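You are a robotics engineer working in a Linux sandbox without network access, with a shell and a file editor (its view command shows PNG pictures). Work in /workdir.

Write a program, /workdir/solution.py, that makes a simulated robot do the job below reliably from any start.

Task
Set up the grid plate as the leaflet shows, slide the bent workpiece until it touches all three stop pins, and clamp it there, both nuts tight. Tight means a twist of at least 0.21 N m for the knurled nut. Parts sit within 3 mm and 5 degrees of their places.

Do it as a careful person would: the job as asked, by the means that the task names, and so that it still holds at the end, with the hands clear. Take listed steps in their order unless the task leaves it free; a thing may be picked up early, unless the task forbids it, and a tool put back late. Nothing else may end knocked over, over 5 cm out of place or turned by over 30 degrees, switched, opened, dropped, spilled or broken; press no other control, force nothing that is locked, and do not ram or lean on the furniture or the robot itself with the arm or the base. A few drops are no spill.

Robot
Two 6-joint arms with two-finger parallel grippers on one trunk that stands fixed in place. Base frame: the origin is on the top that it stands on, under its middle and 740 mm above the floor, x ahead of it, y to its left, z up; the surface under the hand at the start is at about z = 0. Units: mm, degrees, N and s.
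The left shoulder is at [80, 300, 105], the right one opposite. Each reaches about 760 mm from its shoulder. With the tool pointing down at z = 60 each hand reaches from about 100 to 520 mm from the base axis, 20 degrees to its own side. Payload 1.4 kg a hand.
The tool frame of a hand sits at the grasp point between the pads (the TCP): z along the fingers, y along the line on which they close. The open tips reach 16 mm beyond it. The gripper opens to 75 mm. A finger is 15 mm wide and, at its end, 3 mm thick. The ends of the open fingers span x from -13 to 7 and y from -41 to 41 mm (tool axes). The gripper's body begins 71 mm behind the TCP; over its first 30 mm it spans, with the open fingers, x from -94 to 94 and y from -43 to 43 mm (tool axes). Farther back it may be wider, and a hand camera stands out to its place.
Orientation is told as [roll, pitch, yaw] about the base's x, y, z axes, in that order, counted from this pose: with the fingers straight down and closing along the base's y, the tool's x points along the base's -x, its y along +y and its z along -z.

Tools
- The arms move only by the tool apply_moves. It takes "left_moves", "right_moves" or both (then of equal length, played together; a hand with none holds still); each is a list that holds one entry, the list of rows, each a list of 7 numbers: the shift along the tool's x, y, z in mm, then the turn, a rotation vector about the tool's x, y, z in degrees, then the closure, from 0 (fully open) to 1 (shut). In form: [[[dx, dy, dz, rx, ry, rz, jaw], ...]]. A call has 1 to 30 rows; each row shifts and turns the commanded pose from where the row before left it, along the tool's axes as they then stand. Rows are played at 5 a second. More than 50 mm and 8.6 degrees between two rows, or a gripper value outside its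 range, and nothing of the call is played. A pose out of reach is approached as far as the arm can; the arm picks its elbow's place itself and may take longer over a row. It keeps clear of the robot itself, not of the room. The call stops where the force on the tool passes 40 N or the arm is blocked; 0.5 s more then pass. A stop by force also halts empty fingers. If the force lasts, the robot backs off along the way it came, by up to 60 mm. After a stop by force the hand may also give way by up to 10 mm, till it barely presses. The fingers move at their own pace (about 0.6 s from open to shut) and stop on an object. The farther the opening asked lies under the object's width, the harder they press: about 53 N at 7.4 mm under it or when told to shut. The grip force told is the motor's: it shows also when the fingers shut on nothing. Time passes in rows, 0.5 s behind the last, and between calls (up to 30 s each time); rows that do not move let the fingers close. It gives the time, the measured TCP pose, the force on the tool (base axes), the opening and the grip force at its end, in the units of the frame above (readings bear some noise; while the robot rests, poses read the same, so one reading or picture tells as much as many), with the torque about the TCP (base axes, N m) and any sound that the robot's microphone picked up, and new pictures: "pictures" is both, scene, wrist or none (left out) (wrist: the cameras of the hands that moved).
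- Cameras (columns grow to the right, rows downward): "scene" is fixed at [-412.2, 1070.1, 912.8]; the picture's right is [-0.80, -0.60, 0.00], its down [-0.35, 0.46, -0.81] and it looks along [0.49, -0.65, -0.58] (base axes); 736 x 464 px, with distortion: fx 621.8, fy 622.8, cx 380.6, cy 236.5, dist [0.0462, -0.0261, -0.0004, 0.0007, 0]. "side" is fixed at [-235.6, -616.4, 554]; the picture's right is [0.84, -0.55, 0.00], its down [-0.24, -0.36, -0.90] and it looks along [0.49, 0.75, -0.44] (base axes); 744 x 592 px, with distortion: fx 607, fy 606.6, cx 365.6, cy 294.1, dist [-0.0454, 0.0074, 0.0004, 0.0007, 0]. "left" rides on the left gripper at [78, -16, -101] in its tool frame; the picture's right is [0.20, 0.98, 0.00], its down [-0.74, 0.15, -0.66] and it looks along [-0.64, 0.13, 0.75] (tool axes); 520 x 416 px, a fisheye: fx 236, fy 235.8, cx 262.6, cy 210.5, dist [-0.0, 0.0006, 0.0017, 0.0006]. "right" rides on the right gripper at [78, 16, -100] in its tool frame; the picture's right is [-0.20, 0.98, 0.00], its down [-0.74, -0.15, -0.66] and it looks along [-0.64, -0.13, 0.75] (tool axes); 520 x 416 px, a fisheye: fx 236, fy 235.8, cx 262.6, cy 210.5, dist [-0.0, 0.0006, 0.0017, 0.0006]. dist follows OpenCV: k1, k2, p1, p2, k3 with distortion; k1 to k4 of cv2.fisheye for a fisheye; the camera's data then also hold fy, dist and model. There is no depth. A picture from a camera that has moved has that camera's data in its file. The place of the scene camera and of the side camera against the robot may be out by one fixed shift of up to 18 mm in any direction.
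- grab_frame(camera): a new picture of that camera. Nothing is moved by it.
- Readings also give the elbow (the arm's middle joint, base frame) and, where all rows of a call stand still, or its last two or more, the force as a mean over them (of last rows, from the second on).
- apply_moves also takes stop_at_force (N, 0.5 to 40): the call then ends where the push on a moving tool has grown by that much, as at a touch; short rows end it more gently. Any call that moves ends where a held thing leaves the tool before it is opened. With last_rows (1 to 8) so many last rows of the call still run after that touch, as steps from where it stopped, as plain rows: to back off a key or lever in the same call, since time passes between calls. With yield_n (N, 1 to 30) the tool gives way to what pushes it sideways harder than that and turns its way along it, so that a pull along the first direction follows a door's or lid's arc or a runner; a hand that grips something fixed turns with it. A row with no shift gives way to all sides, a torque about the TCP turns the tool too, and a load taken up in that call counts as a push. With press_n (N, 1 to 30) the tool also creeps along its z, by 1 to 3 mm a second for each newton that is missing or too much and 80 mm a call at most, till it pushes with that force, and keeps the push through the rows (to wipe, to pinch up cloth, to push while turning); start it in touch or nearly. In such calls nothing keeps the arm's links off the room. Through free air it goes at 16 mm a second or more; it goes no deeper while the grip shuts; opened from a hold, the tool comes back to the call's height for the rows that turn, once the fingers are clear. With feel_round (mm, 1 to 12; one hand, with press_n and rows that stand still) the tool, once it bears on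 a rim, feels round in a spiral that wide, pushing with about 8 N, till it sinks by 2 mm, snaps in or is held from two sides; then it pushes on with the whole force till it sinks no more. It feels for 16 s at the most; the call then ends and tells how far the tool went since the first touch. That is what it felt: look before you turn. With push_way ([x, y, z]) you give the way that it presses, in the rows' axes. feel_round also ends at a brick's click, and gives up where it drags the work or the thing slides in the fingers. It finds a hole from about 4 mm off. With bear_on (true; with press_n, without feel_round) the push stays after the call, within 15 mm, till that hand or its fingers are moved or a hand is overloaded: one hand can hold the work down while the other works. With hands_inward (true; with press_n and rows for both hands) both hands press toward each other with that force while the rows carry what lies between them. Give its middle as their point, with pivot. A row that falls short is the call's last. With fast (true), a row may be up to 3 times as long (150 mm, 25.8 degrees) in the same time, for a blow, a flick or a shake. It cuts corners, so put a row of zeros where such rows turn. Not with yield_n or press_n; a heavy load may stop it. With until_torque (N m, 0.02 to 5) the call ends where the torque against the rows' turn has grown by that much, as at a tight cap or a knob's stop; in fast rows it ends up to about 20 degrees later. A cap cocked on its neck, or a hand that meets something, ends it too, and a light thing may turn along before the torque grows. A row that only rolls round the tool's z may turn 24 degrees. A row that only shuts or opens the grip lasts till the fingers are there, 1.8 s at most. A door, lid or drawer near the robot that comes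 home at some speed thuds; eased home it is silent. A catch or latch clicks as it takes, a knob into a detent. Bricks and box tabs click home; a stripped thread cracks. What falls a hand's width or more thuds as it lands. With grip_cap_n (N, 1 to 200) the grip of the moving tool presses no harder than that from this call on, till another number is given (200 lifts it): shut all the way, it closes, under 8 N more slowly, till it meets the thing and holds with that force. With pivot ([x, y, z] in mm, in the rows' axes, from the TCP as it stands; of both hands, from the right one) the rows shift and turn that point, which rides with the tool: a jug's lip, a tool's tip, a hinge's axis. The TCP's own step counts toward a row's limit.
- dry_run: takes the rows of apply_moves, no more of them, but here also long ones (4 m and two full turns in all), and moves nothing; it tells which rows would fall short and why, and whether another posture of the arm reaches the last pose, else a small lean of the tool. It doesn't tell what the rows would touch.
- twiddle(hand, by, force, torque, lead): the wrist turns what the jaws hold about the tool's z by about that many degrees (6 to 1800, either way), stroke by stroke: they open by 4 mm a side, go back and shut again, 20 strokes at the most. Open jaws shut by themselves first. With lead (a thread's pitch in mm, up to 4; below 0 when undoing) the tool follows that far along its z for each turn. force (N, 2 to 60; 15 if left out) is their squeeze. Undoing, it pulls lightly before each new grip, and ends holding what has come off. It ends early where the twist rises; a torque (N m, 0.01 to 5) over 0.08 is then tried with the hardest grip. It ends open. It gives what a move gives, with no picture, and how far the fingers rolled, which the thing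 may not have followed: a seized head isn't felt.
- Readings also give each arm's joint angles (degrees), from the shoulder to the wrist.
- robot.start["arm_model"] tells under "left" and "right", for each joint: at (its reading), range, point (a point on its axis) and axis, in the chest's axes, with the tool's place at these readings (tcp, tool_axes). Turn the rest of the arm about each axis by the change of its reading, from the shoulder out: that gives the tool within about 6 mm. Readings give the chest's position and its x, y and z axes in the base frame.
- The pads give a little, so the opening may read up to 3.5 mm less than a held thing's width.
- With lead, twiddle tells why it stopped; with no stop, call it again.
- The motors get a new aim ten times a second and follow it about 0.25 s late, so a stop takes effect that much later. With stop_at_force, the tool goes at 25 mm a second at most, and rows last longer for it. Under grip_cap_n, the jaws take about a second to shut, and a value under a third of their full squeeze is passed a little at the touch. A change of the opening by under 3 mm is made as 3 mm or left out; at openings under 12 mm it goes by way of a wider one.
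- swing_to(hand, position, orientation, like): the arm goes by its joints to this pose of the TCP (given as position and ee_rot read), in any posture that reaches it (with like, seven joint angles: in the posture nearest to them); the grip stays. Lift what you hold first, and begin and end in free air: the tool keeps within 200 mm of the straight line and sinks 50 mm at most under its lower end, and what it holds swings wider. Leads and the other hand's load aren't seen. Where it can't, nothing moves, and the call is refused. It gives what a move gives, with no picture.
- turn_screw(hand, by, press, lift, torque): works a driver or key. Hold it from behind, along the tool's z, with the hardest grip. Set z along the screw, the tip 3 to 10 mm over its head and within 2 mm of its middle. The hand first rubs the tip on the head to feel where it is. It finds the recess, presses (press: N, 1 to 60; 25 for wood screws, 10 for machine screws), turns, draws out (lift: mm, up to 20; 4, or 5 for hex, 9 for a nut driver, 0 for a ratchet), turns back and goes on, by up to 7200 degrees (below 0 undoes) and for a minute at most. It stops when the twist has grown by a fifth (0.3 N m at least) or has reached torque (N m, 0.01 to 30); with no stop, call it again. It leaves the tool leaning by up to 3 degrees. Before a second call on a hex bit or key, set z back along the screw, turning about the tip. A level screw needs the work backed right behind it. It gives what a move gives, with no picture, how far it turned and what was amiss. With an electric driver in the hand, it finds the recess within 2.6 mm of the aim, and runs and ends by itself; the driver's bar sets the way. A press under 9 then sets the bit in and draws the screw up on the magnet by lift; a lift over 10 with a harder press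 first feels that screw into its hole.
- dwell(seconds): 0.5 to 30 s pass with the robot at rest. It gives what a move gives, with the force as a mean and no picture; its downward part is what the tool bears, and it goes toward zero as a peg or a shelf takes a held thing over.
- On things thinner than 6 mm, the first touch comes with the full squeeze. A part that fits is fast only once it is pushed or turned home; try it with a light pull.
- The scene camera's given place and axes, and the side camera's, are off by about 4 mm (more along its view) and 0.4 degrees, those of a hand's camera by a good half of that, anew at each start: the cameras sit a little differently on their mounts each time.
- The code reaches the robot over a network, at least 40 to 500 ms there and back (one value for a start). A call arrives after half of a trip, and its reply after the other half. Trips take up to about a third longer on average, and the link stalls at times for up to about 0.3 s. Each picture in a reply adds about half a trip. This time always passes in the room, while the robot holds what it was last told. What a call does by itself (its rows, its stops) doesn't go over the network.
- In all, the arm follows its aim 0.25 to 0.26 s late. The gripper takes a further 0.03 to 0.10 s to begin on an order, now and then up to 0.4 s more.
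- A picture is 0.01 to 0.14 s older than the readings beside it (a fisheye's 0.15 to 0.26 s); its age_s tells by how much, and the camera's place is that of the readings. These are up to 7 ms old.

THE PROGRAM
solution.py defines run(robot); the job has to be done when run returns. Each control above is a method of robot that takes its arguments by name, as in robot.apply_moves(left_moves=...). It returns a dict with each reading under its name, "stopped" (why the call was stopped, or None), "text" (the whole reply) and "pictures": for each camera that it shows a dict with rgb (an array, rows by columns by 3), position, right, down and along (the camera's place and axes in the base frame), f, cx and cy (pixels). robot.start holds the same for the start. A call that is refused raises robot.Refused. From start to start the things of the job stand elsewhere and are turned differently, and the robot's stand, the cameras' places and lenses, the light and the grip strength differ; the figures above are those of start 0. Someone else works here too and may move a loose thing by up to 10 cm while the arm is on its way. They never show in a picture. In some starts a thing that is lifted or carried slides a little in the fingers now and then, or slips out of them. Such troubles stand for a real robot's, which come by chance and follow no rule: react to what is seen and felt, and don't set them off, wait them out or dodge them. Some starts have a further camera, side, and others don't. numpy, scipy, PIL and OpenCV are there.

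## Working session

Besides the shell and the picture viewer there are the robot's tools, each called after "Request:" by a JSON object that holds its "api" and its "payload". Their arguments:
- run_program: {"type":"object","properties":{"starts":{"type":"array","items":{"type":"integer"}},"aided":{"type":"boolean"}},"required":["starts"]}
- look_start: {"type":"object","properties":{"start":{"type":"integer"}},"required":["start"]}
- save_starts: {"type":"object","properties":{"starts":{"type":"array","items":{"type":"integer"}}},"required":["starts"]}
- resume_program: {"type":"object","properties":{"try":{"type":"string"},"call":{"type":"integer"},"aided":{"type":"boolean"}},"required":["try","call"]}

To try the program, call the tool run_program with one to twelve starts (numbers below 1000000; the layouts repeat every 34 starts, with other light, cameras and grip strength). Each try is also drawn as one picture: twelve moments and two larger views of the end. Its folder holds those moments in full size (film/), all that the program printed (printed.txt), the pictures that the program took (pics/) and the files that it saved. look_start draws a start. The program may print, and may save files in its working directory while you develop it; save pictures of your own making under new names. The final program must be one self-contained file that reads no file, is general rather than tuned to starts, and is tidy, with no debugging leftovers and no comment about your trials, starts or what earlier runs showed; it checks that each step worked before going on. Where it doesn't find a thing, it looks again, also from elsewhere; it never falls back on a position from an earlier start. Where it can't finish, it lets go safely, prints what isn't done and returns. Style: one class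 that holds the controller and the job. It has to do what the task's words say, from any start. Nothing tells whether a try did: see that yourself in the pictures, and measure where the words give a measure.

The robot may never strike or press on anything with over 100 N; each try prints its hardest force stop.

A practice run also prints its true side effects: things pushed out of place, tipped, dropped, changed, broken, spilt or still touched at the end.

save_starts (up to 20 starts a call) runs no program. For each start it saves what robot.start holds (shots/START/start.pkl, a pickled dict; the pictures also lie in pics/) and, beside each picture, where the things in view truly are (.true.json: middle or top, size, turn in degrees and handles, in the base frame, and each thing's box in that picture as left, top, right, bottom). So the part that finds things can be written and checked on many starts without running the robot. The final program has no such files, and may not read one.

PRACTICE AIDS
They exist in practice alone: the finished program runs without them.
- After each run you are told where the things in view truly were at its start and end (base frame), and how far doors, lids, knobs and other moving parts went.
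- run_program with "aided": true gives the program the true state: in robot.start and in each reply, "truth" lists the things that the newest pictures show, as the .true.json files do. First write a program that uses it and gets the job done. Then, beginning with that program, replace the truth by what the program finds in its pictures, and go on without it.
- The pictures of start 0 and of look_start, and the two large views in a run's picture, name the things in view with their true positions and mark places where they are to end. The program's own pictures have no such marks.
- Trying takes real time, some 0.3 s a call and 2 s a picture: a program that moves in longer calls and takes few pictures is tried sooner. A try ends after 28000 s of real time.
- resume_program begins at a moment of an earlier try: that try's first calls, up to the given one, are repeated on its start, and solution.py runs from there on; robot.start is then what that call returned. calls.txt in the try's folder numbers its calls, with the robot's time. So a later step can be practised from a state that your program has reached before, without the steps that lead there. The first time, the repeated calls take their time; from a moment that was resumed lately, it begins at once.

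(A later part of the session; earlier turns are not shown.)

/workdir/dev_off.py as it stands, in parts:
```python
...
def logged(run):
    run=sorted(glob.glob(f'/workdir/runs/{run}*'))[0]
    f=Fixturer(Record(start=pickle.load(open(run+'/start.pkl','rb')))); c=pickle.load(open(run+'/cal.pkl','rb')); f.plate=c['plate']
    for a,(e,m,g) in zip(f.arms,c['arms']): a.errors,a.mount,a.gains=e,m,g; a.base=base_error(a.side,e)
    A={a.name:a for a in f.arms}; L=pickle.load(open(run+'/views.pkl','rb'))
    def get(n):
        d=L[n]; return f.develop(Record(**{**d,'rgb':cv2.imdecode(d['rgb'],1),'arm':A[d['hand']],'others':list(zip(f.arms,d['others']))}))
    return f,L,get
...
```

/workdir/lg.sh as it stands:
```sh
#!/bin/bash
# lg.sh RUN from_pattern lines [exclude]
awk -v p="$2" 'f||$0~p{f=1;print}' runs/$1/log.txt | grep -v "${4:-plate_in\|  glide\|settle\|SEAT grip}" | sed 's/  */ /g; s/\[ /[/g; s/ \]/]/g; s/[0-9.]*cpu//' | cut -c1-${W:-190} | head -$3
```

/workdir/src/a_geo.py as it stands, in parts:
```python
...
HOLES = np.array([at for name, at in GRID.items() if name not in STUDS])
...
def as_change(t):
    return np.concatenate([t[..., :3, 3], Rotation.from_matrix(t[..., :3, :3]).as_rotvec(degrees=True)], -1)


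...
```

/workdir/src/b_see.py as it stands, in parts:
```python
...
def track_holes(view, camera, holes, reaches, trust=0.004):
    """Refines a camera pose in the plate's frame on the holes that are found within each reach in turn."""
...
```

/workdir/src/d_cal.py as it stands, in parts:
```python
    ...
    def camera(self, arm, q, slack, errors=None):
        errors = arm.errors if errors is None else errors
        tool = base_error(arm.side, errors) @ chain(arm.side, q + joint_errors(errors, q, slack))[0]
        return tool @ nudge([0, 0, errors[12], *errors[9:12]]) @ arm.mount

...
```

```bash
cd /workdir && W=210 ./lg.sh 022_start20 "installed pin E4" 60 "plate_in\|settle"
```

```text
520s #527 === installed pin E4
530s #530 identify [63] workpiece 0.91 [398.3 -127.8 2.2] t1 y-87 | workpiece 0.66 [397.9 -127.7 2.5] t1 y94 
530s #530 plan workpiece right cost 6.8 stop None [398.3 -127.8 1.2] axis [0. 0. 1.] toolz [-0. 0.4 -0.9] q [20. 34. -6. -33. 22. 72.] skew 0 barred [281, 6] 
536s #532 fit v64 workpiece q=0.93 [0.6 0. 0.6 0.4 -0.2 0.2 -0.1] at [398.9 -127.8 2.8]
541s #536 grasp True w 1.6 [6.6 44. 24.3]
543s #537 glide [-1.1 -0.3 -11.3] F [-1.4 -0.1 -5.3] w 1.6
543s #537 plan workpiece held right cost 1.2 stop D3 [286.8 126.8 37.] axis [0. 0. 1.] toolz [-0. 0.4 -0.9] q [55. 45. -31. -31. 14. 33.] skew 0 barred [281, 6] 
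546s #539 fit v65 workpiece q=0.89 [-0.9 -0. -0.1 -0.4 -0.1 0.2 -0.1] at [286.3 122.6 100.3]
551s #542 glide [-0. 0.4 0.8] F [6.9 6.4 -0.4] w 1.6
552s #543 glide [-0.6 0.6 5.7] F [5.2 5.4 0.7] w 1.6
552s #543 put D3 grip [5.6 44.2 23.8]
555s #546 fit v66 workpiece q=0.94 [-1.8 -1.6 2.2 -0.5 -0.1 -0. 0.] at [285. 125.1 40.2]
555s #546 offset 66 [1.6 -1.8 2.2 0.1 -0.5 -0.]
555s #546 sits workpiece
555s #546 === installed workpiece D3
555s #546 plan workpiece left cost 5.4 stop None [285. 125.1 39.2] axis [-0. 0. 1.] toolz [0. -0. -1.] q [-38. 19. 6. -24. -1. -52.] skew 0 barred [281, 6] 
568s #549 fit v67 workpiece q=0.52 [-0.2 1.3 0. -0.1 0.2 -1. 0.] at [284.8 126.5 40.2]
568s #549 fit v67 workpiece q=0.69 [-0.9 5.1 8.7 0. 1.2 0.3 0.6] at [284.1 130.2 48.9]
568s #549 fit v67 workpiece q=0.47 [-2.9 5. 1.7 -0.6 -0.6 4.2 0.1] at [282.1 130.1 41.9]
568s #549 grasp False w 17.8 False
570s #551 fit v68 workpiece q=0.54 [0.4 -1.4 -2.8 -0.4 -1. 0. -0.] at [285.2 129.4 46.9]
570s #551 fit v68 workpiece q=0.59 [-2.8 -1.9 -0.4 0.4 2.2 0.1 -0.1] at [282. 128.9 49.3]
570s #551 fit v68 workpiece q=0.98 [-7.6 0.2 -11.6 0.3 -1.9 -0.2 -0.] at [277.2 131.1 38.1]
570s #551 offset 68 [-0.3 -7.3 -11.8 1.9 0.3 -0.2]
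570s #551 gaps [3.3, 18.32, 18.16]
570s #551 plan workpiece right cost 7.2 stop None [276.6 130.4 36.2] axis [-0. 0. 1.] toolz [0. 0.5 -0.9] q [55. 37. -16. -45. 17. 32.] skew 0 barred [281, 6] 
582s #554 fit v69 workpiece q=0.63 [0.1 -3.5 -0.4 -0.4 0.7 0. 0.4] at [276.7 126.9 36.8]
582s #554 fit v69 workpiece q=0.64 [0.2 -3.6 -0.3 -0.4 0.7 -0. 0.4] at [276.8 126.8 37.]
582s #554 fit v69 workpiece q=0.37 [-1.4 -6.2 10.7 2. 1.2 -1.9 0.9] at [275.2 124.2 47.9]
589s #559 grasp True w 1.6 [10.3 44. 20.6]
592s #560 glide [-13.1 -1.1 -0.9] F [-4.5 -4.7 2.3] w 1.6
594s #561 glide [-8.7 -1.7 -0.6] F [3.1 3.9 7.] w 1.6
597s #562 glide [-8.8 -11.3 0.] F [-3.7 -9.1 3.5] w 1.6
600s #563 glide [-14.4 -8.5 -0.1] F [-4.7 -6.3 5.1] w 1.6
603s #564 glide [-15.4 -9.4 -0.8] F [-2.2 -5.9 8.] w 1.6
606s #565 glide [-14.3 -8.8 -0.3] F [-5.8 -8.2 4.5] w 1.6
625s #572 fit v70 workpiece q=0.39 [-1. -0.4 2. -0.1 0.1 1.1 -0.1] at [286.2 127. 42.3]
625s #572 fit v70 workpiece q=0.42 [-1.6 1.5 6.9 2. -0.3 -0.5 0.2] at [285.6 128.9 47.1]
625s #572 fit v70 workpiece q=1.00 [-10. 5.8 -1.9 1.4 -3.5 -1.2 0.] at [277.2 133.2 38.4]
625s #572 offset 70 [-6. -9.8 -2.3 3.5 1.5 -1.2]
625s #572 gaps [0.36, 16.94, 17.89]
625s #572 plan workpiece right cost 7.1 stop None [277.4 133.7 36.2] axis [-0. 0. 1.] toolz [0. 0.5 -0.9] q [55. 38. -18. -45. 17. 31.] skew 0 barred [281, 6] 
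635s #575 fit v71 workpiece q=0.45 [0.9 -2.6 0.6 -0.6 0. -1.4 -0.3] at [278.3 131.2 37.8]
635s #575 fit v71 workpiece q=0.56 [0.2 -4.7 0.6 0.1 0.1 -0.4 -0.1] at [277.6 129. 37.8]
635s #575 fit v71 workpiece q=0.40 [-2.5 -7. 11.9 2.9 1.6 -2. 0.7] at [275. 126.7 49.1]
638s #578 apply_moves | right joints allow a turn about the tool's z of: [150.0, -90.0] stops so far: 1, the hardest at 40 N stopped in row 1 (right hand): the force on the tool passed its limit at 40 N (the re
641s #579 grasp True w 1.6 [10.5 44. 20.1]
644s #580 glide [-4.9 0.5 -0.8] F [-5. -5.9 0.1] w 1.6
645s #581 glide [-0.8 0.2 -0.4] F [6.7 8.6 3.2] w 1.6
647s #582 glide [-1.5 -9.2 0.3] F [-3.3 -8.1 0.8] w 1.6
649s #583 glide [-4.7 -7.2 -0.] F [-6.1 -7.3 0.] w 1.6
651s #584 glide [-5.3 -8.3 0.2] F [2.6 0.9 3.9] w 1.6
653s #585 glide [-5.1 -7.8 0.] F [-7.2 -12.6 0.] w 1.6
670s #592 fit v72 workpiece q=0.42 [0. 0.8 -1.5 0.1 -0.7 -0. -0.1] at [297. 129.9 38.8]
670s #592 fit v72 workpiece q=0.58 [-1.8 5.6 -1.6 0.6 -0.9 0.2 -0.] at [295.2 134.7 38.7]
670s #592 fit v72 workpiece q=0.97 [-10.1 5.2 -1.8 1.3 -1.5 0.2 -0.] at [286.9 134.3 38.6]
670s #592 offset 72 [-5.4 -10. -1.9 1.5 1.3 0.2]
670s #592 gaps [-0.93, 7.97, 7.09]
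670s #592 plan workpiece right cost 7.2 stop None [287.3 134.5 36.2] axis [-0. 0. 1.] toolz [0. 0.5 -0.9] q [54. 40. -21. -43. 18. 33.] skew 0 barred [281, 6] 
680s #595 fit v73 workpiece q=0.52 [0.3 -1.9 -0.9 -0.9 0.2 -0.5 0.] at [287.5 132.6 36.3]
```

```bash
cd /workdir && cat show.py; python show.py 022_start20 65 66 67 68 69 70; grep -h "force on the tool" runs/022_*/log.txt | cut -c1-520
```

```text
"""show.py run 61 62f ... : crops round the fitted part (or 'f' full picture) of logged views"""
exec(open('/workdir/dev_off.py').read())
KIND={k.name:k for k in (PAD,PIN,SLEEVE,NUT,STRAP,WORKPIECE)}
run=sorted(glob.glob(f'/workdir/runs/{sys.argv[1]}*'))[0]; L=pickle.load(open(run+'/views.pkl','rb')); ims=[]
for a in sys.argv[2:]:
    n=int(a.rstrip('fc')); d=L[n]; rgb=bright(cv2.imdecode(d['rgb'],1)); v=Record(rgb=rgb,lens=d['lens'],free=np.ones(rgb.shape[:2],bool))
    c,h=np.array([262,170.]),75
    if d['fits']:
        name,a0,a1,q,v.camera=d['fits'][-1]; P=project(v,place(a1,KIND[name].corners)); c=(P.min(0)+P.max(0))/2; h=np.ptp(P,axis=0).max()*.6+22
    if a[-1]=='f': c,h=np.array([262,208.]),240
    if a[-1]=='c': c,h=np.array([262,170.]),90
    S=400; k=S/2/h; im=cv2.warpAffine(rgb,np.array([[k,0,S/2-k*c[0]],[0,k,S/2-k*c[1]]]),(S,S),flags=cv2.INTER_CUBIC)
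    for name,a0,a1,q,v.camera in d['fits'][-1:]:
        for _,_,pix,_ in outline(v,KIND[name],a1):
            for p in (pix-c)*k+S/2: cv2.circle(im,(int(p[0]*8),int(p[1]*8)),7,(255,0,255),-1,cv2.LINE_AA,3)
    cv2.putText(im,f"v{n} {d['hand']} {d['t']:.0f}s "+(f'q{q:.2f}' if d['fits'] else ''),(3,12),0,.45,(255,255,0)); ims.append(im)
save('/workdir/tmp/a.png',tile(ims,min(4,len(ims))))
414s #244 apply_moves | left joints allow a turn about the tool's z of: [180.0, -60.0] stops so far: 1, the hardest at 40 N stopped in row 6 (left hand): the force on the tool passed its limit at 40 N (the readings are from after the stop); the commanded pose is now the measured one
416s #244   glide stopped in row 6 (left hand): the force on the tool passed its limit at 40 N (the readings are from after the stop); the commanded pose is now the measured one [ 0.9 -0.1 12.1] F [-1.8  0.9  3.7] w 14.9
271s #104 apply_moves | right joints allow a turn about the tool's z of: [80.0, -150.0] stops so far: 1, the hardest at 40 N stopped in row 1 (right hand): the force on the tool passed its limit at 40 N (the readings are from after the stop); the commanded pose is now the measured one
638s #578 apply_moves | right joints allow a turn about the tool's z of: [150.0, -90.0] stops so far: 1, the hardest at 40 N stopped in row 1 (right hand): the force on the tool passed its limit at 40 N (the readings are from after the stop); the commanded pose is now the measured one
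```

View /workdir/tmp/a.png

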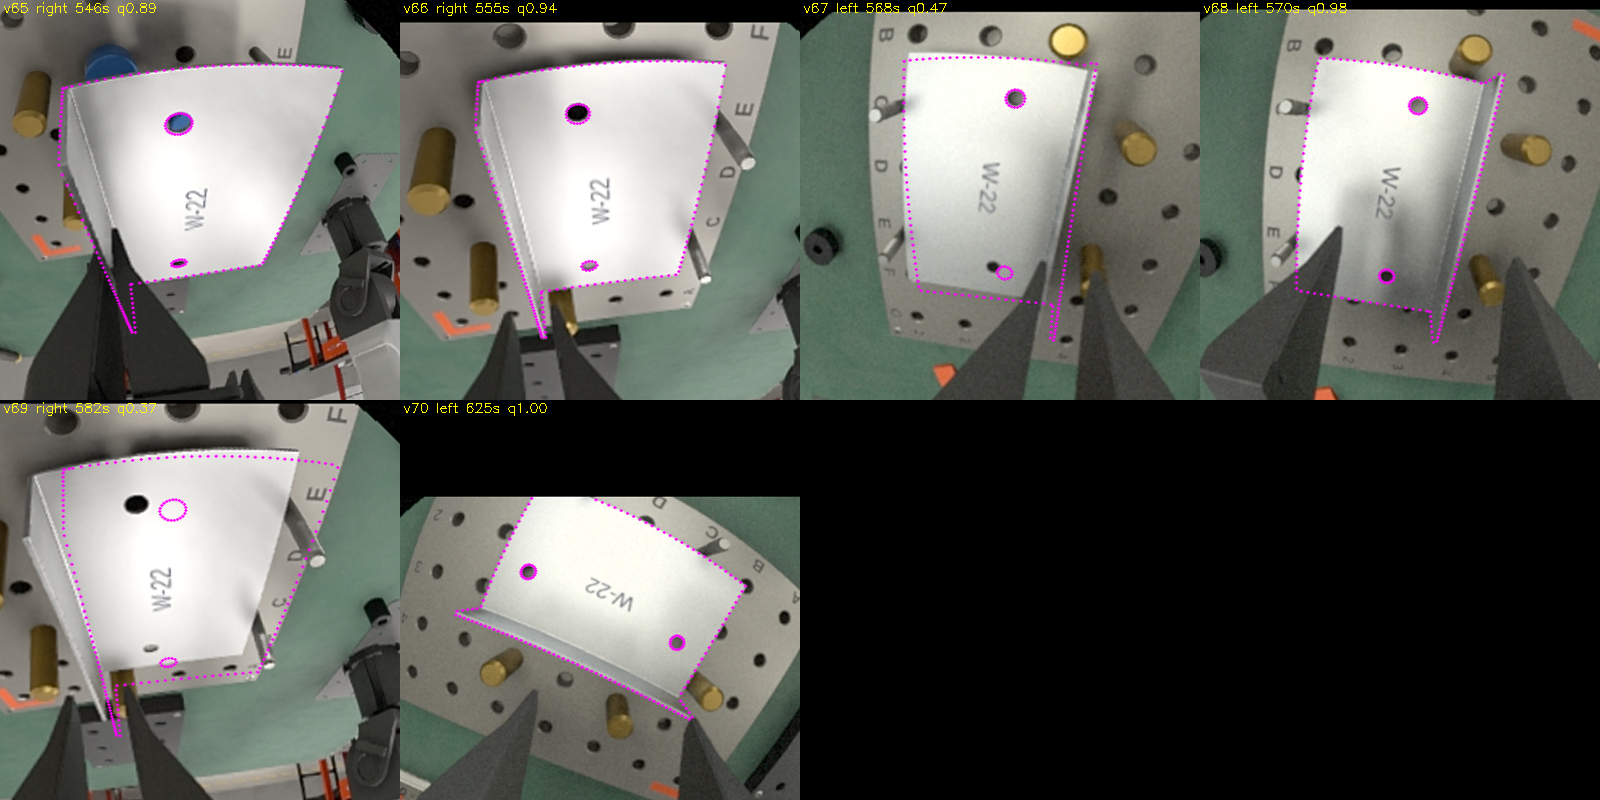

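```bash
cd /workdir && grep -h "plate_in\| plate \[" runs/022_start20/log.txt | sed 's/  */ /g' | cut -c1-100; cat > t_cal.py <<'EOF'
from dev_off import *
f,L,get=logged(sys.argv[1])
print(f.plate[:3,3]); [print(a.name,a.errors) for a in f.arms]
for n in map(int,sys.argv[2:]):
    v=get(n); e=np.linalg.inv(f.plate)@v.camera
    out=[]
    for r,t in (((6,3),.6),((14,5,3),.6),((14,5,3),.004)):
        x=track_holes(v,e,HOLES,r,t); out.append(x and f"{len(x.holes)} {x.miss:.2f} {as_change(np.linalg.inv(f.plate)@v.camera@np.linalg.inv(x.camera)).round(1)}")
    print(n,v.arm.name,v.q.round(),*out,sep=' | ')
EOF
python t_cal.py 022_start20 0 1 2 3 4 5 16 17 18 19 66 67 68 69 70 72 | sed 's/  */ /g'
```

```text
127s #48 plate [307.8 131.8 22. ] -89.93343608077326 [9, 5] 1 1 34cpu
165s #67 plate_in [-0. 1.6 0.9 -0.1 -0.1 0. ]
173s #74 plate_in [-0.6 0.7 1.5 -0.2 -0.1 0. ]
193s #85 plate_in [ 0.2 0.4 -1.3 -0.2 0.4 -0. ]
204s #95 plate_in [-0.2 1.3 0.9 0.1 0.1 0.2]
306s #408 plate_in [-0.2 0.6 0. -0. 0.2 0. ]
316s #416 plate_in [ 0.1 0.5 1. -0. -0.1 -0. ]
377s #448 plate_in [-0.2 -1.2 -0.9 0. 0.3 -0.3]
387s #456 plate_in [-0.6 -0.2 -0.2 0.2 0. 0. ]
408s #468 plate_in [-1.1 0.6 0.8 -0. 0.1 0.2]
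423s #482 plate_in [-0.9 0.5 1.4 -0.1 -0.1 0.1]
512s #520 plate_in [-1.1 0.2 -0.2 0. 0.2 0.1]
520s #527 plate_in [ 0.5 1.6 1.6 0.2 -0.1 0.2]
546s #539 plate_in False
555s #546 plate_in False
570s #551 plate_in [-0.7 0.5 0.7 -0.4 0.1 -0.1]
625s #572 plate_in [ 0.5 -0.3 1.1 -0.2 0. 0.1]
670s #592 plate_in [ 0.1 -0.5 1.2 -0.4 -0. 0.1]
718s #615 plate_in [ 0.3 0.1 1.1 -0.5 -0.1 0.2]
740s #621 plate_in [ 0.1 -0. 1.6 -0.3 -0.1 0.1]
[307.82 131.79 22. ]
left [ 0.91 0.1 -0.37 -0.86 -2.43 -1.28 0.61 1.2 3.86 -0.18 0.05 -0.17 -0.92 0.05 -0.97 0.04 0.1 0.39 0.91 0.16]
right [-0.74 0.41 0.04 -0.9 -1.47 1.18 -0.61 -1.2 5.53 -0. -0.11 -0.18 -1.13 0.24 -1.51 0.03 0.14 0.5 1. 0.21]
0 | left | [ 5. -10. 19. -25. -36. 105.] | 27 0.22 [-0.4 0.9 -0.6 -0.2 -0.1 0. ] | 27 0.21 [-0.4 0.9 -0.6 -0.2 -0.1 0. ] | 27 0.21 [-0.4 0.9 -0.6 -0.2 -0.1 0. ]
1 | left | [-13. -26. 32. -8. -36. 80.] | 19 0.26 [ 0.7 -0.6 -0.8 0.3 0.3 -0.4] | 19 0.26 [ 0.7 -0.6 -0.8 0.3 0.3 -0.4] | 19 0.26 [ 0.7 -0.6 -0.8 0.3 0.3 -0.4]
2 | left | [ 42. -10. 20. -25. -35. 100.] | 32 0.19 [-0.1 0.2 -0.4 -0.4 0.1 0. ] | 32 0.19 [-0.1 0.2 -0.4 -0.4 0.1 0. ] | 32 0.19 [-0.1 0.2 -0.4 -0.4 0.1 0. ]
3 | left | [ 85. -25. 30. -10. -36. 100.] | 30 0.21 [-0.2 -0.4 -0.8 0.1 0.1 -0. ] | 30 0.21 [-0.2 -0.4 -0.8 0.1 0.1 -0. ] | 30 0.21 [-0.2 -0.4 -0.8 0.1 0.1 -0. ]
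4 | left | [ 50. 5. -1. -5. 25. -96.] | None | None | None
5 | left | [ -22. -9. 10. -13. 31. -101.] | 17 0.33 [ 0.2 0.2 -0.4 -0.5 -0.5 -0. ] | 17 0.33 [ 0.2 0.2 -0.4 -0.5 -0.6 -0. ] | 17 0.33 [ 0.2 0.2 -0.4 -0.6 -0.6 -0. ]
16 | left | [ -46. -42. 51. -41. 5. -109.] | 29 0.25 [-0.6 -0. -1.7 0.1 -0.1 0.2] | 29 0.25 [-0.6 -0. -1.7 0.1 -0.1 0.2] | 29 0.25 [-0.6 -0. -1.7 0.1 -0.1 0.2]
17 | left | [-30. 17. -9. -6. 1. 30.] | 30 0.20 [ 0.2 0. -0.7 -0.1 0. 0.1] | 30 0.20 [ 0.2 0. -0.7 -0.1 0. 0.1] | 30 0.20 [ 0.2 0. -0.7 -0.1 0. 0.1]
18 | left | [-35. -36. 45. -37. 11. 108.] | 26 0.22 [-0.2 -0. -0.9 0.2 0.2 -0. ] | 26 0.21 [-0.2 -0. -0.9 0.2 0.2 -0. ] | 26 0.21 [-0.2 -0. -0.9 0.2 0.2 -0. ]
19 | left | [-29. -12. 24. -29. 4. 58.] | 27 0.24 [ 0.4 -0.1 -0.6 -0. -0.2 -0.1] | 27 0.24 [ 0.4 -0.1 -0.6 -0. -0.2 -0.1] | 27 0.24 [ 0.4 -0.1 -0.6 -0. -0.2 -0.1]
66 | right | [ 55. 39. -36. -25. 17. 33.] | None | 8 0.25 [ 7. 8.5 2.5 0.1 -0.1 0. ] | 8 0.24 [ 7. 8.5 2.5 0.2 -0.1 0. ]
67 | left | [-40. 17. -4. -13. 1. -50.] | 9 0.21 [-0.1 1.4 -0.6 -0. -0.1 0. ] | 9 0.21 [-0.1 1.4 -0.6 -0. -0.1 0. ] | 9 0.21 [-0.1 1.4 -0.6 -0. -0.1 0. ]
68 | left | [-48. 24. -5. -9. 11. -41.] | 13 0.38 [-0.3 0.4 -0.3 -0.3 0.3 0. ] | 13 0.38 [-0.3 0.4 -0.3 -0.3 0.3 0. ] | 13 0.38 [-0.4 0.3 -0.3 -0.2 0.3 0. ]
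69 | right | [ 55. 32. -21. -37. 19. 32.] | None | 7 0.24 [ 6.4 8.7 0. 0.3 -0.2 0.2] | 7 0.24 [ 6.3 8.7 0.1 0.3 -0.2 0.2]
70 | left | [-20. 27. -9. -6. -4. 35.] | 17 0.21 [ 0.5 -0.4 0.4 -0.3 -0. 0.1] | 17 0.21 [ 0.5 -0.4 0.4 -0.3 -0. 0.1] | 17 0.21 [ 0.5 -0.4 0.4 -0.3 -0. 0.1]
72 | left | [-20. 27. -11. -5. -5. 34.] | 16 0.20 [ 0.1 -0.5 0.4 -0.3 -0. 0.1] | 16 0.20 [ 0.1 -0.5 0.4 -0.3 -0. 0.1] | 16 0.20 [ 0.1 -0.5 0.4 -0.3 -0. 0.1]
```

```bash
cd /workdir && ls && wc -l src/*.py && cat src/a_geo.py src/b_see.py
```

```text
build.py
dev_edit.py
dev_log.py
dev_off.py
dev_run.py
dev_util.py
exp1.py
exp2.py
exp3.py
exp4.py
exp5.py
exp6.py
exp7.py
exp8.py
exp9.py
exp9_data.py
exp_base.py
kin.py
lg.sh
lint.py
pics
runs
shots
show.py
solution.py
src
start0
t_all.py
t_all2.py
t_body.py
t_cal.py
t_chk.py
t_close.py
t_close2.py
t_col.py
t_dim.py
t_edge.py
t_fing.py
t_fing2.py
t_geo.py
t_grip.py
t_holes.py
t_id.py
t_insp.py
t_lag.py
t_lag2.py
t_lay.py
t_leaf.py
t_lock.py
t_map.py
t_model.py
t_model2.py
t_model3.py
t_model4.py
t_model5.py
t_plan.py
t_plates.py
t_pnp.py
t_prof.py
t_rob.py
t_rough.py
t_route.py
t_self.py
t_self2.py
t_self3.py
t_self4.py
t_shape.py
t_shape2.py
t_steps.py
t_survey.py
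t_track.py
t_why.py
tmp
   189 src/a_geo.py
   234 src/b_see.py
   289 src/b_tparts.py
   136 src/b_umap.py
    11 src/b_vjob.py
   136 src/c_arm.py
   116 src/d_cal.py
   156 src/e_plan.py
   125 src/f_find.py
   146 src/f_grasp.py
   303 src/g_act.py
   202 src/h_job.py
     4 src/z_run.py
  2047 total
"""Sets up fixture W-22 on the grid plate and clamps the bent workpiece in it.

Units are mm and degrees. Poses are 4x4 matrices. The world frame is the base frame as the
hand cameras see it once they are calibrated on the plate's holes; the bench top is z = 0.
"""
import re

import cv2
import numpy as np
from scipy.ndimage import map_coordinates, maximum_filter
from scipy.optimize import least_squares
from scipy.spatial.transform import Rotation

X, Y, Z = np.eye(3)
DOWN = np.diag([-1.0, 1.0, -1.0])

# The arms. Joint angles are counted alike on both sides, from the pose with the tool down.
SIDE = {"left": 1, "right": -1}
UPPER_ARM, FOREARM, WRIST_DROP = 264.0, np.array([245.0, 0, 60]), 74.0
WRIST_TO_TCP = np.array([44.0, 0, 166.3])
JOINT_LOW = np.array([-148.0, -88, -88, -178, -88, -118])
JOINT_HIGH = np.array([148.0, 118, 85, -2, 88, 118])
FRICTION = np.array([0.27, 0.43, 0.6, 0.45, 0.45, 0.48])
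JOINT_SCATTER = 0.13
JOINT_PLAY = 0.2
# An arm's unknowns: joint offsets (0:6), the tool's shift at the work pose (6:9), the turn of its camera (9:12),
# the hand's length (12), the lean of its base (13:15), its joints' sag per N m (15:19), its first joint's play (19).
ERROR_MEAN = np.array([0.0] * 12 + [0, 0, -0.6, 0.03, 0.15, 0.45, 1.0, JOINT_PLAY])
ERROR_SPREAD = np.array([1, 1, 1.2, 3, 2, 2.5] + [6.0] * 3 + [0.3] * 3 + [2, 0.4, 0.6, 0.03, 0.08, 0.2, 0.3, 0.06])
WORK_POSE = np.array([0, 15, 8, -23, 0, 0.0])
SURVEY = np.array([[5, -10, 20, -25, -35, 105], [-12, -25, 32, -8, -35, 80], [42, -10, 20, -25, -35, 100],
                   [85, -25, 30, -10, -35, 100], [50, 5, 0, -5, 25, -95], [-22, -8, 10, -12, 30, -100]], float)
PARK = np.array([60.0, 0, 10, -18, 0, 0])
TRAVEL_GAP, HOVER, LIFT, JAW_ROOM = 18.0, 45.0, 16.0, 16.0
# The robot guards its own body, which is modelled only roughly here: between these gaps the robot is asked.
BODY_CLEAR, BODY_HIT = 40.0, -25.0

# The grid plate. Its frame lies on its top face at hole D3, x from column A to G, y from row 1 to 5.
PITCH, PLATE_HALF, PLATE_TOP = 40.0, np.array([148.0, 108]), 22.0
GRID = {column + str(row): np.array([PITCH * (i - 3), PITCH * (row - 3), 0])
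        for i, column in enumerate("ABCDEFG") for row in range(1, 6)}
STUDS, STUD_HEIGHT, PEG_LENGTH = ("C1", "E1"), 40.5, 14.0
HOLES = np.array([at for name, at in GRID.items() if name not in STUDS])
HOLE_DEPTH_SEEN = 0.8
CORNER_MARK = np.array([[-133.5, y, 0] for y in (68, 78, 88, 94)] + [[x, 94, 0] for x in (-124, -114, -104)])

# Colours as log(red / green) and log(blue / green), with the gripper's grey at zero.
MAT_HUE = np.array([-0.33, -0.17])


class Record:
    """Named values. Two records are equal only if they are the same one."""

    def __init__(self, **values):
        vars(self).update(values)


class Unfinished(Exception):
    """A step of the job cannot be done."""


def turn(axis, angle):
    """Rotation matrices about one axis, one for each angle."""
    a = np.radians(np.asarray(angle, float))[..., None, None]
    k = np.cross(np.eye(3), axis)
    return np.eye(3) + np.sin(a) * k + (1 - np.cos(a)) * (k @ k)


def pose(rotation=np.eye(3), position=(0, 0, 0)):
    rotation, position = np.asarray(rotation), np.asarray(position, float)
    out = np.zeros(np.broadcast_shapes(rotation.shape[:-2], position.shape[:-1]) + (4, 4))
    out[..., :3, :3], out[..., :3, 3], out[..., 3, 3] = rotation, position, 1
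    return out


def nudge(change):
    """The pose of a shift and a rotation vector."""
    return pose(Rotation.from_rotvec(change[3:6], degrees=True).as_matrix(), change[:3])


def as_change(t):
    return np.concatenate([t[..., :3, 3], Rotation.from_matrix(t[..., :3, :3]).as_rotvec(degrees=True)], -1)


def steps_between(poses):
    return as_change(np.linalg.inv(poses[:-1]) @ poses[1:])


def row_lengths(steps, shift, angle):
    return np.maximum(np.linalg.norm(steps[:, :3], axis=1) / shift, np.linalg.norm(steps[:, 3:], axis=1) / angle)


def resample(rows, clock, times):
    return np.array([np.interp(times, clock, column) for column in rows.T]).T


def shifted(t, shift):
    return pose(t[..., :3, :3], t[..., :3, 3] + shift)


def place(t, points):
    """Points given in a pose's own axes, told in the outer frame."""
    return points @ np.swapaxes(t[..., :3, :3], -1, -2) + (t[..., None, :3, 3] if t.ndim > 2 else t[:3, 3])


def unit(v):
    return v / (np.linalg.norm(v, axis=-1, keepdims=True) + 1e-12)


def chain(side, q):
    """The tool's pose, and each joint's place and axis, for joint angles q."""
    q = np.asarray(q, float)
    swing = turn(Z, q[..., 0])
    upper, fore, hand = (swing @ turn(Y, q[..., 1:n].sum(-1)) for n in (2, 3, 4))
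    tool = hand @ turn(X, q[..., 4]) @ turn(Z, q[..., 5]) @ DOWN
    base = np.array([60.0, 300 * side, 105]) + 0 * q[..., :3]
    shoulder = base + 20 * swing[..., 0]
    elbow = shoulder + UPPER_ARM * upper[..., 2]
    knuckle = elbow + fore @ FOREARM
    wrist = knuckle - WRIST_DROP * hand[..., 2]
    joints = np.stack([base, shoulder, elbow, knuckle, wrist, wrist], -2)
    axes = np.stack([swing[..., 2], swing[..., 1], swing[..., 1], swing[..., 1], hand[..., 0], -tool[..., 2]], -2)
    return pose(tool, wrist + tool @ WRIST_TO_TCP), joints, axes


def joints_for(side, t):
    """Joint angles, elbow up, for tool poses; NaN where the arm is too short."""
    wrist = t[..., :3, 3] - t[..., :3, :3] @ WRIST_TO_TCP - [60, 300 * side, 105]
    swing = np.degrees(np.arctan2(wrist[..., 1], wrist[..., 0]))
    m = turn(Z, -swing) @ t[..., :3, :3] @ DOWN
    pitch = np.arctan2(m[..., 0, 2], m[..., 2, 2])
    out = np.hypot(wrist[..., 0], wrist[..., 1]) - 20 + WRIST_DROP * np.sin(pitch)
    up = wrist[..., 2] + WRIST_DROP * np.cos(pitch)
    span, fore = np.hypot(out, up), np.linalg.norm(FOREARM)
    with np.errstate(invalid="ignore"):
        bend = np.arccos((span ** 2 - UPPER_ARM ** 2 - fore ** 2) / (2 * UPPER_ARM * fore))
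    lean = np.arctan2(out, up) - np.arctan2(fore * np.sin(bend), UPPER_ARM + fore * np.cos(bend))
    elbow = bend - np.arctan2(FOREARM[0], FOREARM[2])
    rest = [lean, elbow, pitch - lean - elbow, -np.arcsin(np.clip(m[..., 1, 2], -1, 1)),
            np.arctan2(m[..., 1, 0], m[..., 1, 1])]
    return np.stack([swing, *np.degrees(rest)], -1)


def read_pose(reply, name):
    angles = Rotation.from_euler("xyz", reply[name + "_ee_rot"], degrees=True)
    return pose(angles.as_matrix() @ DOWN, reply[name + "_position"])


def camera_pose(picture):
    axes = np.array([picture["right"], picture["down"], picture["along"]]).T
    return pose(Rotation.from_matrix(axes).as_matrix(), picture["position"])


def joint_errors(errors, q, slack):
    """How far the links truly stand from the motors' readings."""
    tool, joints, axes = chain(1, q)
    masses = [(1.4, joints[..., 1:3, :].mean(-2)), (1.0, joints[..., 2:4, :].mean(-2)), (0.5, joints[..., 4, :]),
              (0.9, tool[..., :3, 3] + tool[..., :3, :3] @ [-35, 0, -90])]
    out = errors[:6] - errors[19] * np.multiply.outer(slack, np.eye(6)[0])
    for joint in range(1, 5):
        moment = sum(9.81e-3 * mass * (at - joints[..., joint, :]) for mass, at in masses[joint - 1:])
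        out = out + np.multiply.outer(errors[14 + joint] * (np.cross(Z, moment) * axes[..., joint, :]).sum(-1), np.eye(6)[joint])
    return out


def base_error(side, errors):
    """The move of a whole arm that goes with its joint offsets."""
    work = chain(side, np.array([WORK_POSE, WORK_POSE + errors[:6]]))[0][:, :3, 3]
    return pose(position=work[0]) @ nudge([*errors[6:9], *errors[13:15], 0]) @ pose(position=-work[1])


def heading(v):
    return np.degrees(np.arctan2(v[..., 1], v[..., 0]))


def longest_run(marks):
    """The indices of the longest stretch of true values in a ring."""
    runs = [np.cumprod(np.roll(marks, -first)).sum() for first in range(len(marks))]
    return (np.argmax(runs) + np.arange(max(runs))) % len(marks)


def mirrored(side, q):
    return q * [side, 1, 1, 1, side, side]


def effort(change):
    """About how many seconds a change of joint angles takes."""
    return np.abs(change * [1.3, 1.3, 1.3, 1, 1, 1]).max(-1) / 30


def rows_along(arm, aims):
    """The robot's argument for a move of an arm along joint angles."""
    return {arm.name + "_moves": [[[*step, arm.jaw] for step in steps_between(chain(arm.side, aims)[0]).tolist()]]}


def raised_over(q):
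    """Joint angles with the hand drawn in and high, in the direction of others."""
    return np.array([q[0], -12, 14, -12, q[4] / 2, q[5]])


def project(view, points, camera=None):
    """Pixels of points in a fisheye picture."""
    fx, fy, cx, cy, *k = view.lens
    camera = view.camera if camera is None else camera
    local = (points - camera[:3, 3]) @ camera[:3, :3]
    radius = np.hypot(local[..., 0], local[..., 1]) + 1e-9
    angle = np.arctan2(radius, local[..., 2])
    scale = angle * np.polyval([*k[::-1], 1], np.minimum(angle, 1.3) ** 2) / radius
    return local[..., :2] * scale[..., None] * [fx, fy] + [cx, cy]


def rays(view, pixels):
    fx, fy, cx, cy, *k = view.lens
    flat = (np.asarray(pixels, float) - [cx, cy]) / [fx, fy]
    angle = seen = np.linalg.norm(flat, axis=-1, keepdims=True)
    for _ in range(3):
        angle = seen / np.polyval([*k[::-1], 1], angle ** 2)
    return np.concatenate([unit(flat) * np.sin(angle), np.cos(angle)], -1) @ view.camera[:3, :3].T


def cast(view, ways, height):
    """Where lines of sight meet a level plane."""
    return view.camera[:3, 3] + ways * (height - view.camera[2, 3]) / np.minimum(ways[..., 2:], -0.02 * np.abs(ways).max())


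def sample(image, pixels):
    pixels = np.asarray(pixels, np.float32)
    grid = pixels.reshape(-1, pixels.shape[-2], 2)
    values = cv2.remap(image, grid, None, cv2.INTER_LINEAR)
    return values.reshape(pixels.shape[:-1] + image.shape[2:])


def box(low, high):
    return np.array([[x, y, z] for x in (low[0], high[0]) for y in (low[1], high[1]) for z in (low[2], high[2])], float)


def finger_slice(depth):
    """A finger's front, back and thickness at a distance from its tip."""
    return 6.15, -3.5 - 0.85 * depth + 0.002 * depth ** 2, 3.05 + 0.11 * depth + 0.0035 * depth ** 2


def hand_pieces(width):
    """Convex pieces, by their corners in the tool's frame, that cover what the camera sees of its hand."""
    finger = np.array([[x, width / 2 + y, 16 - depth] for depth in (0, 20, 45, 69)
                       for front, back, thick in [finger_slice(depth)]
                       for x, y in ((front, 0), (front, thick), (back, 0), (back, 3))])
    half = max(50, width / 2 + 38)
    return [finger, finger * [1, -1, 1], box((-60, -half, -95), (5, half, -66)), box((-73, -30, -170), (-15, 30, -90))]


def cover(view, pieces, grow=0):
    """The mask of the pixels that convex pieces cover."""
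    mask = np.zeros(view.rgb.shape[:2], np.uint8)
    for corners in pieces:
        ring = corners[cv2.convexHull(project(view, corners).astype(np.float32), returnPoints=False)[:, 0]]
        edge = np.linspace(ring, np.roll(ring, -1, 0), 6, endpoint=False, axis=1).reshape(-1, 3)
        cv2.fillPoly(mask, [np.round(project(view, edge)).astype(np.int32)], 1)
    return cv2.dilate(mask, np.ones((2 * grow + 1,) * 2, np.uint8)) > 0


def masked(view, hidden):
    return Record(**{**vars(view), "free": view.free & ~hidden})


def peak_offset(before, peak, after):
    return np.clip(0.5 * (before - after) / np.minimum(before - 2 * peak + after, -1e-9), -1, 1)


def hole_map(view, camera, half, step=1.0):
    """How much each spot of the plane z = 0 looks like a hole, and whether it is in sight."""
    xs, ys = (np.arange(-h, h + step / 2, step) for h in half)
    pixels = project(view, np.stack(np.broadcast_arrays(xs, ys[:, None], 0.0), -1), camera)
    span = np.arange(-int(10 / step), int(10 / step) + 1) * step
    radius = np.hypot(span, span[:, None])
    face, bore = (radius > 6.8) & (radius < 9.5), (radius > 2.5) & (radius < 5.6)
    score = cv2.filter2D(sample(view.light, pixels), -1, (face / face.sum() - bore / bore.sum()).astype(np.float32))
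    bare = sample((view.free & view.grey).astype(np.float32), pixels)
    return score * (cv2.filter2D(bare, -1, (face / face.sum()).astype(np.float32)) > 0.9)


def resect(view, camera, points, pixels, trust):
    """The camera pose that puts points on their pixels, and each point's miss. With trust it keeps its heading."""
    pivot = pose(position=points.mean(0))

    def moved(x):
        return pivot @ nudge(x) @ np.linalg.inv(pivot) @ camera

    def misses(x):
        return np.concatenate([(project(view, points, moved(x)) - pixels).ravel(), x * np.repeat([0.004, trust], 3)])

    fit = least_squares(misses, np.zeros(6), loss="soft_l1", f_scale=0.4)
    return moved(fit.x), np.linalg.norm(fit.fun[:-6].reshape(-1, 2), axis=1), fit.jac, pivot


def track_holes(view, camera, holes, reaches, trust=0.004):
    """Refines a camera pose in the plate's frame on the holes that are found within each reach in turn."""
    half = np.abs(holes[:, :2]).max(0) + 30
    for reach in reaches:
        score, points, found = hole_map(view, camera, half), [], []
        for hole in holes:
            x, y = (hole[:2] + half).astype(int)
            patch = score[y - reach:y + reach + 1, x - reach:x + reach + 1]
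            j, i = np.unravel_index(patch.argmax(), patch.shape)
            if patch[j, i] > 0.16 and 0 < min(i, j) and max(i, j) < 2 * reach and patch[j - 1:j + 2, i - 1:i + 2].min() > 0:
                points.append(hole)
                found.append(hole + [i - reach + peak_offset(*patch[j, i - 1:i + 2]),
                                     j - reach + peak_offset(*patch[j - 1:j + 2, i]), 0])
        if len(points) < 5:
            return None
        points, pixels = np.array(points), project(view, np.array(found), camera)
        camera, miss, _, _ = resect(view, camera, points, pixels, trust)
        good = miss < max(0.8, 2.5 * np.median(miss))
        camera, miss, jacobian, pivot = resect(view, camera, points[good], pixels[good], trust)
    return Record(camera=camera, holes=points[good], pixels=pixels[good], miss=np.sqrt(np.mean(miss ** 2)),
                  jacobian=jacobian, pivot=pivot)


def lock_lattice(view):
    """The camera's pose against some hole of the plate, from a picture and a rough pose alone."""
    middle = cast(view, view.camera[:3, 2], PLATE_TOP)
    half, step = (390, 390), 1.5
    camera = shifted(view.camera, -middle)
    score = hole_map(view, camera, half, step)
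    spots = np.argwhere((score > 0.2) & (score == cv2.dilate(score, np.ones((15, 15)))))[:, ::-1] * step - half
    gaps = spots[:, None] - spots
    next_to = np.abs(np.linalg.norm(gaps, axis=-1) - PITCH) < 5.5
    ways = (np.exp(4j * np.arctan2(gaps[..., 1], gaps[..., 0])) * next_to).sum(1)
    merit = np.abs(ways) + 0.2 * next_to @ np.abs(ways)
    lattice = PITCH * np.array([[x, y, 0] for x in range(-6, 7) for y in range(-6, 7)])
    for seed in np.argsort(-merit)[:2]:
        if np.abs(ways[seed]) < 2.5:
            break
        frame = pose(turn(Z, np.degrees(np.angle(ways[seed] + next_to[seed] @ ways)) / 4), [*spots[seed], 0])
        fix = Record(camera=np.linalg.inv(frame) @ camera)
        for radius, reaches in ((60, (10,)), (100, (8,)), (170, (7,)), (280, (6, 3))):
            fix = fix and track_holes(view, fix.camera, lattice[np.linalg.norm(lattice, axis=1) < radius], reaches)
        if fix and len(fix.holes) >= 9 and fix.miss < 0.6:
            return fix
    return None


def name_holes(view, fix):
    """Scores for each way in which the plate could lie on a lattice, with the camera's pose in its frame."""
    rim = np.array([[x, y, 0] for x in np.linspace(-1, 1, 13) for y in np.linspace(-1, 1, 9) if max(abs(x), abs(y)) == 1])
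    green = np.where(view.free, view.mat * 2.0 - 1, 0).astype(np.float32)
    mark = np.where(view.free, (view.hue[..., 0] > 0.3) * 2.0 - 1, 0).astype(np.float32)
    out = []
    for quarter in range(4):
        for at in GRID.values():
            frame = pose(turn(Z, 90 * quarter), fix.holes[len(fix.holes) // 2]) @ pose(position=-at)
            camera = np.linalg.inv(frame) @ fix.camera
            strays = (np.abs(place(np.linalg.inv(frame), fix.holes)[:, :2]) > PLATE_HALF).any(1).sum()
            outside = sample(green, project(view, rim * [*PLATE_HALF + 14, 0], camera))
            inside = sample(green, project(view, rim * [*PLATE_HALF - 12, 0], camera))
            marked = sample(mark, project(view, CORNER_MARK, camera)).sum()
            score = np.maximum(outside, 0).sum() - 2 * np.maximum(inside, 0).sum() - 4 * strays + 2 * marked
            out.append((score, camera))
    return sorted(out, key=lambda entry: -entry[0])


def solid(at, half, radius=0.0):
    """An upright prism in its own frame: a box, with its upright edges grown by a radius, so also a cylinder."""
    return Record(at=at, half=np.asarray(half, float), radius=radius)


def gap(shape, points):
    """The signed distance of points from a solid, or from a patch of the bench map with its height."""
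    if hasattr(shape, "distances"):
        flat, z = on_map(shape.distances, points), points[..., 2] - shape.height
        return np.hypot(np.maximum(flat, 0), np.maximum(z, 0)) + np.minimum(np.maximum(flat, z), 0)
    local = np.abs((points - shape.at[..., None, :3, 3]) @ shape.at[..., :3, :3]) - shape.half
    x, y, z = np.moveaxis(local, -1, 0)
    flat = np.hypot(np.maximum(x, 0), np.maximum(y, 0)) + np.minimum(np.maximum(x, y), 0) - shape.radius
    return np.hypot(np.maximum(flat, 0), np.maximum(z, 0)) + np.minimum(np.maximum(flat, z), 0)


def shade_of(view, shapes, within=np.inf):
    """The mask of the pixels that look at solids within a distance."""
    height, width = view.rgb.shape[:2]
    ways = rays(view, np.stack(np.meshgrid(np.arange(2, width, 4), np.arange(2, height, 4)), -1))
    hit = np.zeros(ways.shape[:2], bool)
    for shape in shapes:
        eye, half = (view.camera[:3, 3] - shape.at[:3, 3]) @ shape.at[:3, :3], shape.half + shape.radius * (X + Y)
        ends = np.array([-half - eye, half - eye])[:, None, None] / (ways @ shape.at[:3, :3] + 1e-9)
        enter, leave = ends.min(0).max(-1), ends.max(0).min(-1)
        hit |= (enter > 0) & (enter < np.minimum(leave, within))
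    return cv2.resize(hit.view(np.uint8), (width, height), interpolation=cv2.INTER_NEAREST) > 0


def hand_balls(width, narrowest):
    """Balls (x, y, z, radius) in the tool's frame that stand for the hand in collision checks, between two openings."""
    balls, half = [], max(50, width / 2 + 38)
    for depth in (0, 7, 14, 22, 31, 42, 55, 68):
        front, back, thick = finger_slice(depth)
        count = int((front - back) / 11) + 2
        for x, out in zip(np.linspace(front, back, count), np.linspace(thick, max(3, thick / 2), count)):
            balls += [(x, sign * y, 16 - depth, 0.05 * depth) for sign in (1, -1) for y in {narrowest / 2, width / 2, width / 2 + out}]
    balls += [(x, y, -62 - (x + 85) / 7, 9) for x in np.linspace(-85, -4, 6) for y in np.linspace(-41, 41, 6)]
    balls += [(x, y, -78, 15) for x in (-66, -44, -22) for y in (15 - half, half - 15)]
    balls += [(x, y, -104, 13) for x in (30, 56, 81) for y in (-24, 0, 24)]
    balls += [(-44, 0, z, 36) for z in (-110, -140, -170)]
    return np.array(balls)


def arm_solids(side, q):
    """An arm's foot, shoulder, upper arm, forearm, wrist and hand."""
    tool, joints, _ = chain(side, q)
    swing = turn(Z, q[..., 0])
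    upper, fore, wrist = (swing @ turn(Y, q[..., 1:n].sum(-1)) for n in (2, 3, 4))
    return [solid(at, half, radius) for at, half, radius in (
        (pose(position=joints[..., 0, :] * [1, 1, 0]), (0, 0, 70), 37),
        (pose(swing, joints[..., 1, :]) @ pose(position=(-10, 0, 0)), (30, 26, 42), 16),
        (pose(upper, joints[..., 1:3, :].mean(-2)), (32, 42, 160), 0),
        (pose(fore, joints[..., 2, :]) @ pose(position=(125, 0, 50)), (155, 48, 45), 0),
        (pose(wrist, joints[..., 4, :]), (50, 36, 60), 0),
        (tool @ pose(position=(0, 0, -95)), (95, 70, 42), 0),
        (tool @ pose(position=(-20, 0, -20)), (30, 55, 38), 0))]


MAST = [solid(pose(), 58 * Z, 52), solid(pose(), 110 * Z, 37), solid(pose(turn(Y, -22), (-90, 0, 320)), 260 * Z, 32)]
BODY = {side: MAST + arm_solids(-side, mirrored(-side, PARK)) for side in (1, -1)}
FEET = MAST[:1] + [solid(pose(position=(60, 300 * side, 0)), (38, 102, 3)) for side in (1, -1)]
HAND_EXTREMES = np.array([(x, 0, z, 1) for x, z in ((6.15, 16), (-3.5, 16), (-91, -55), (94, -98), (81, -117))]).T
```

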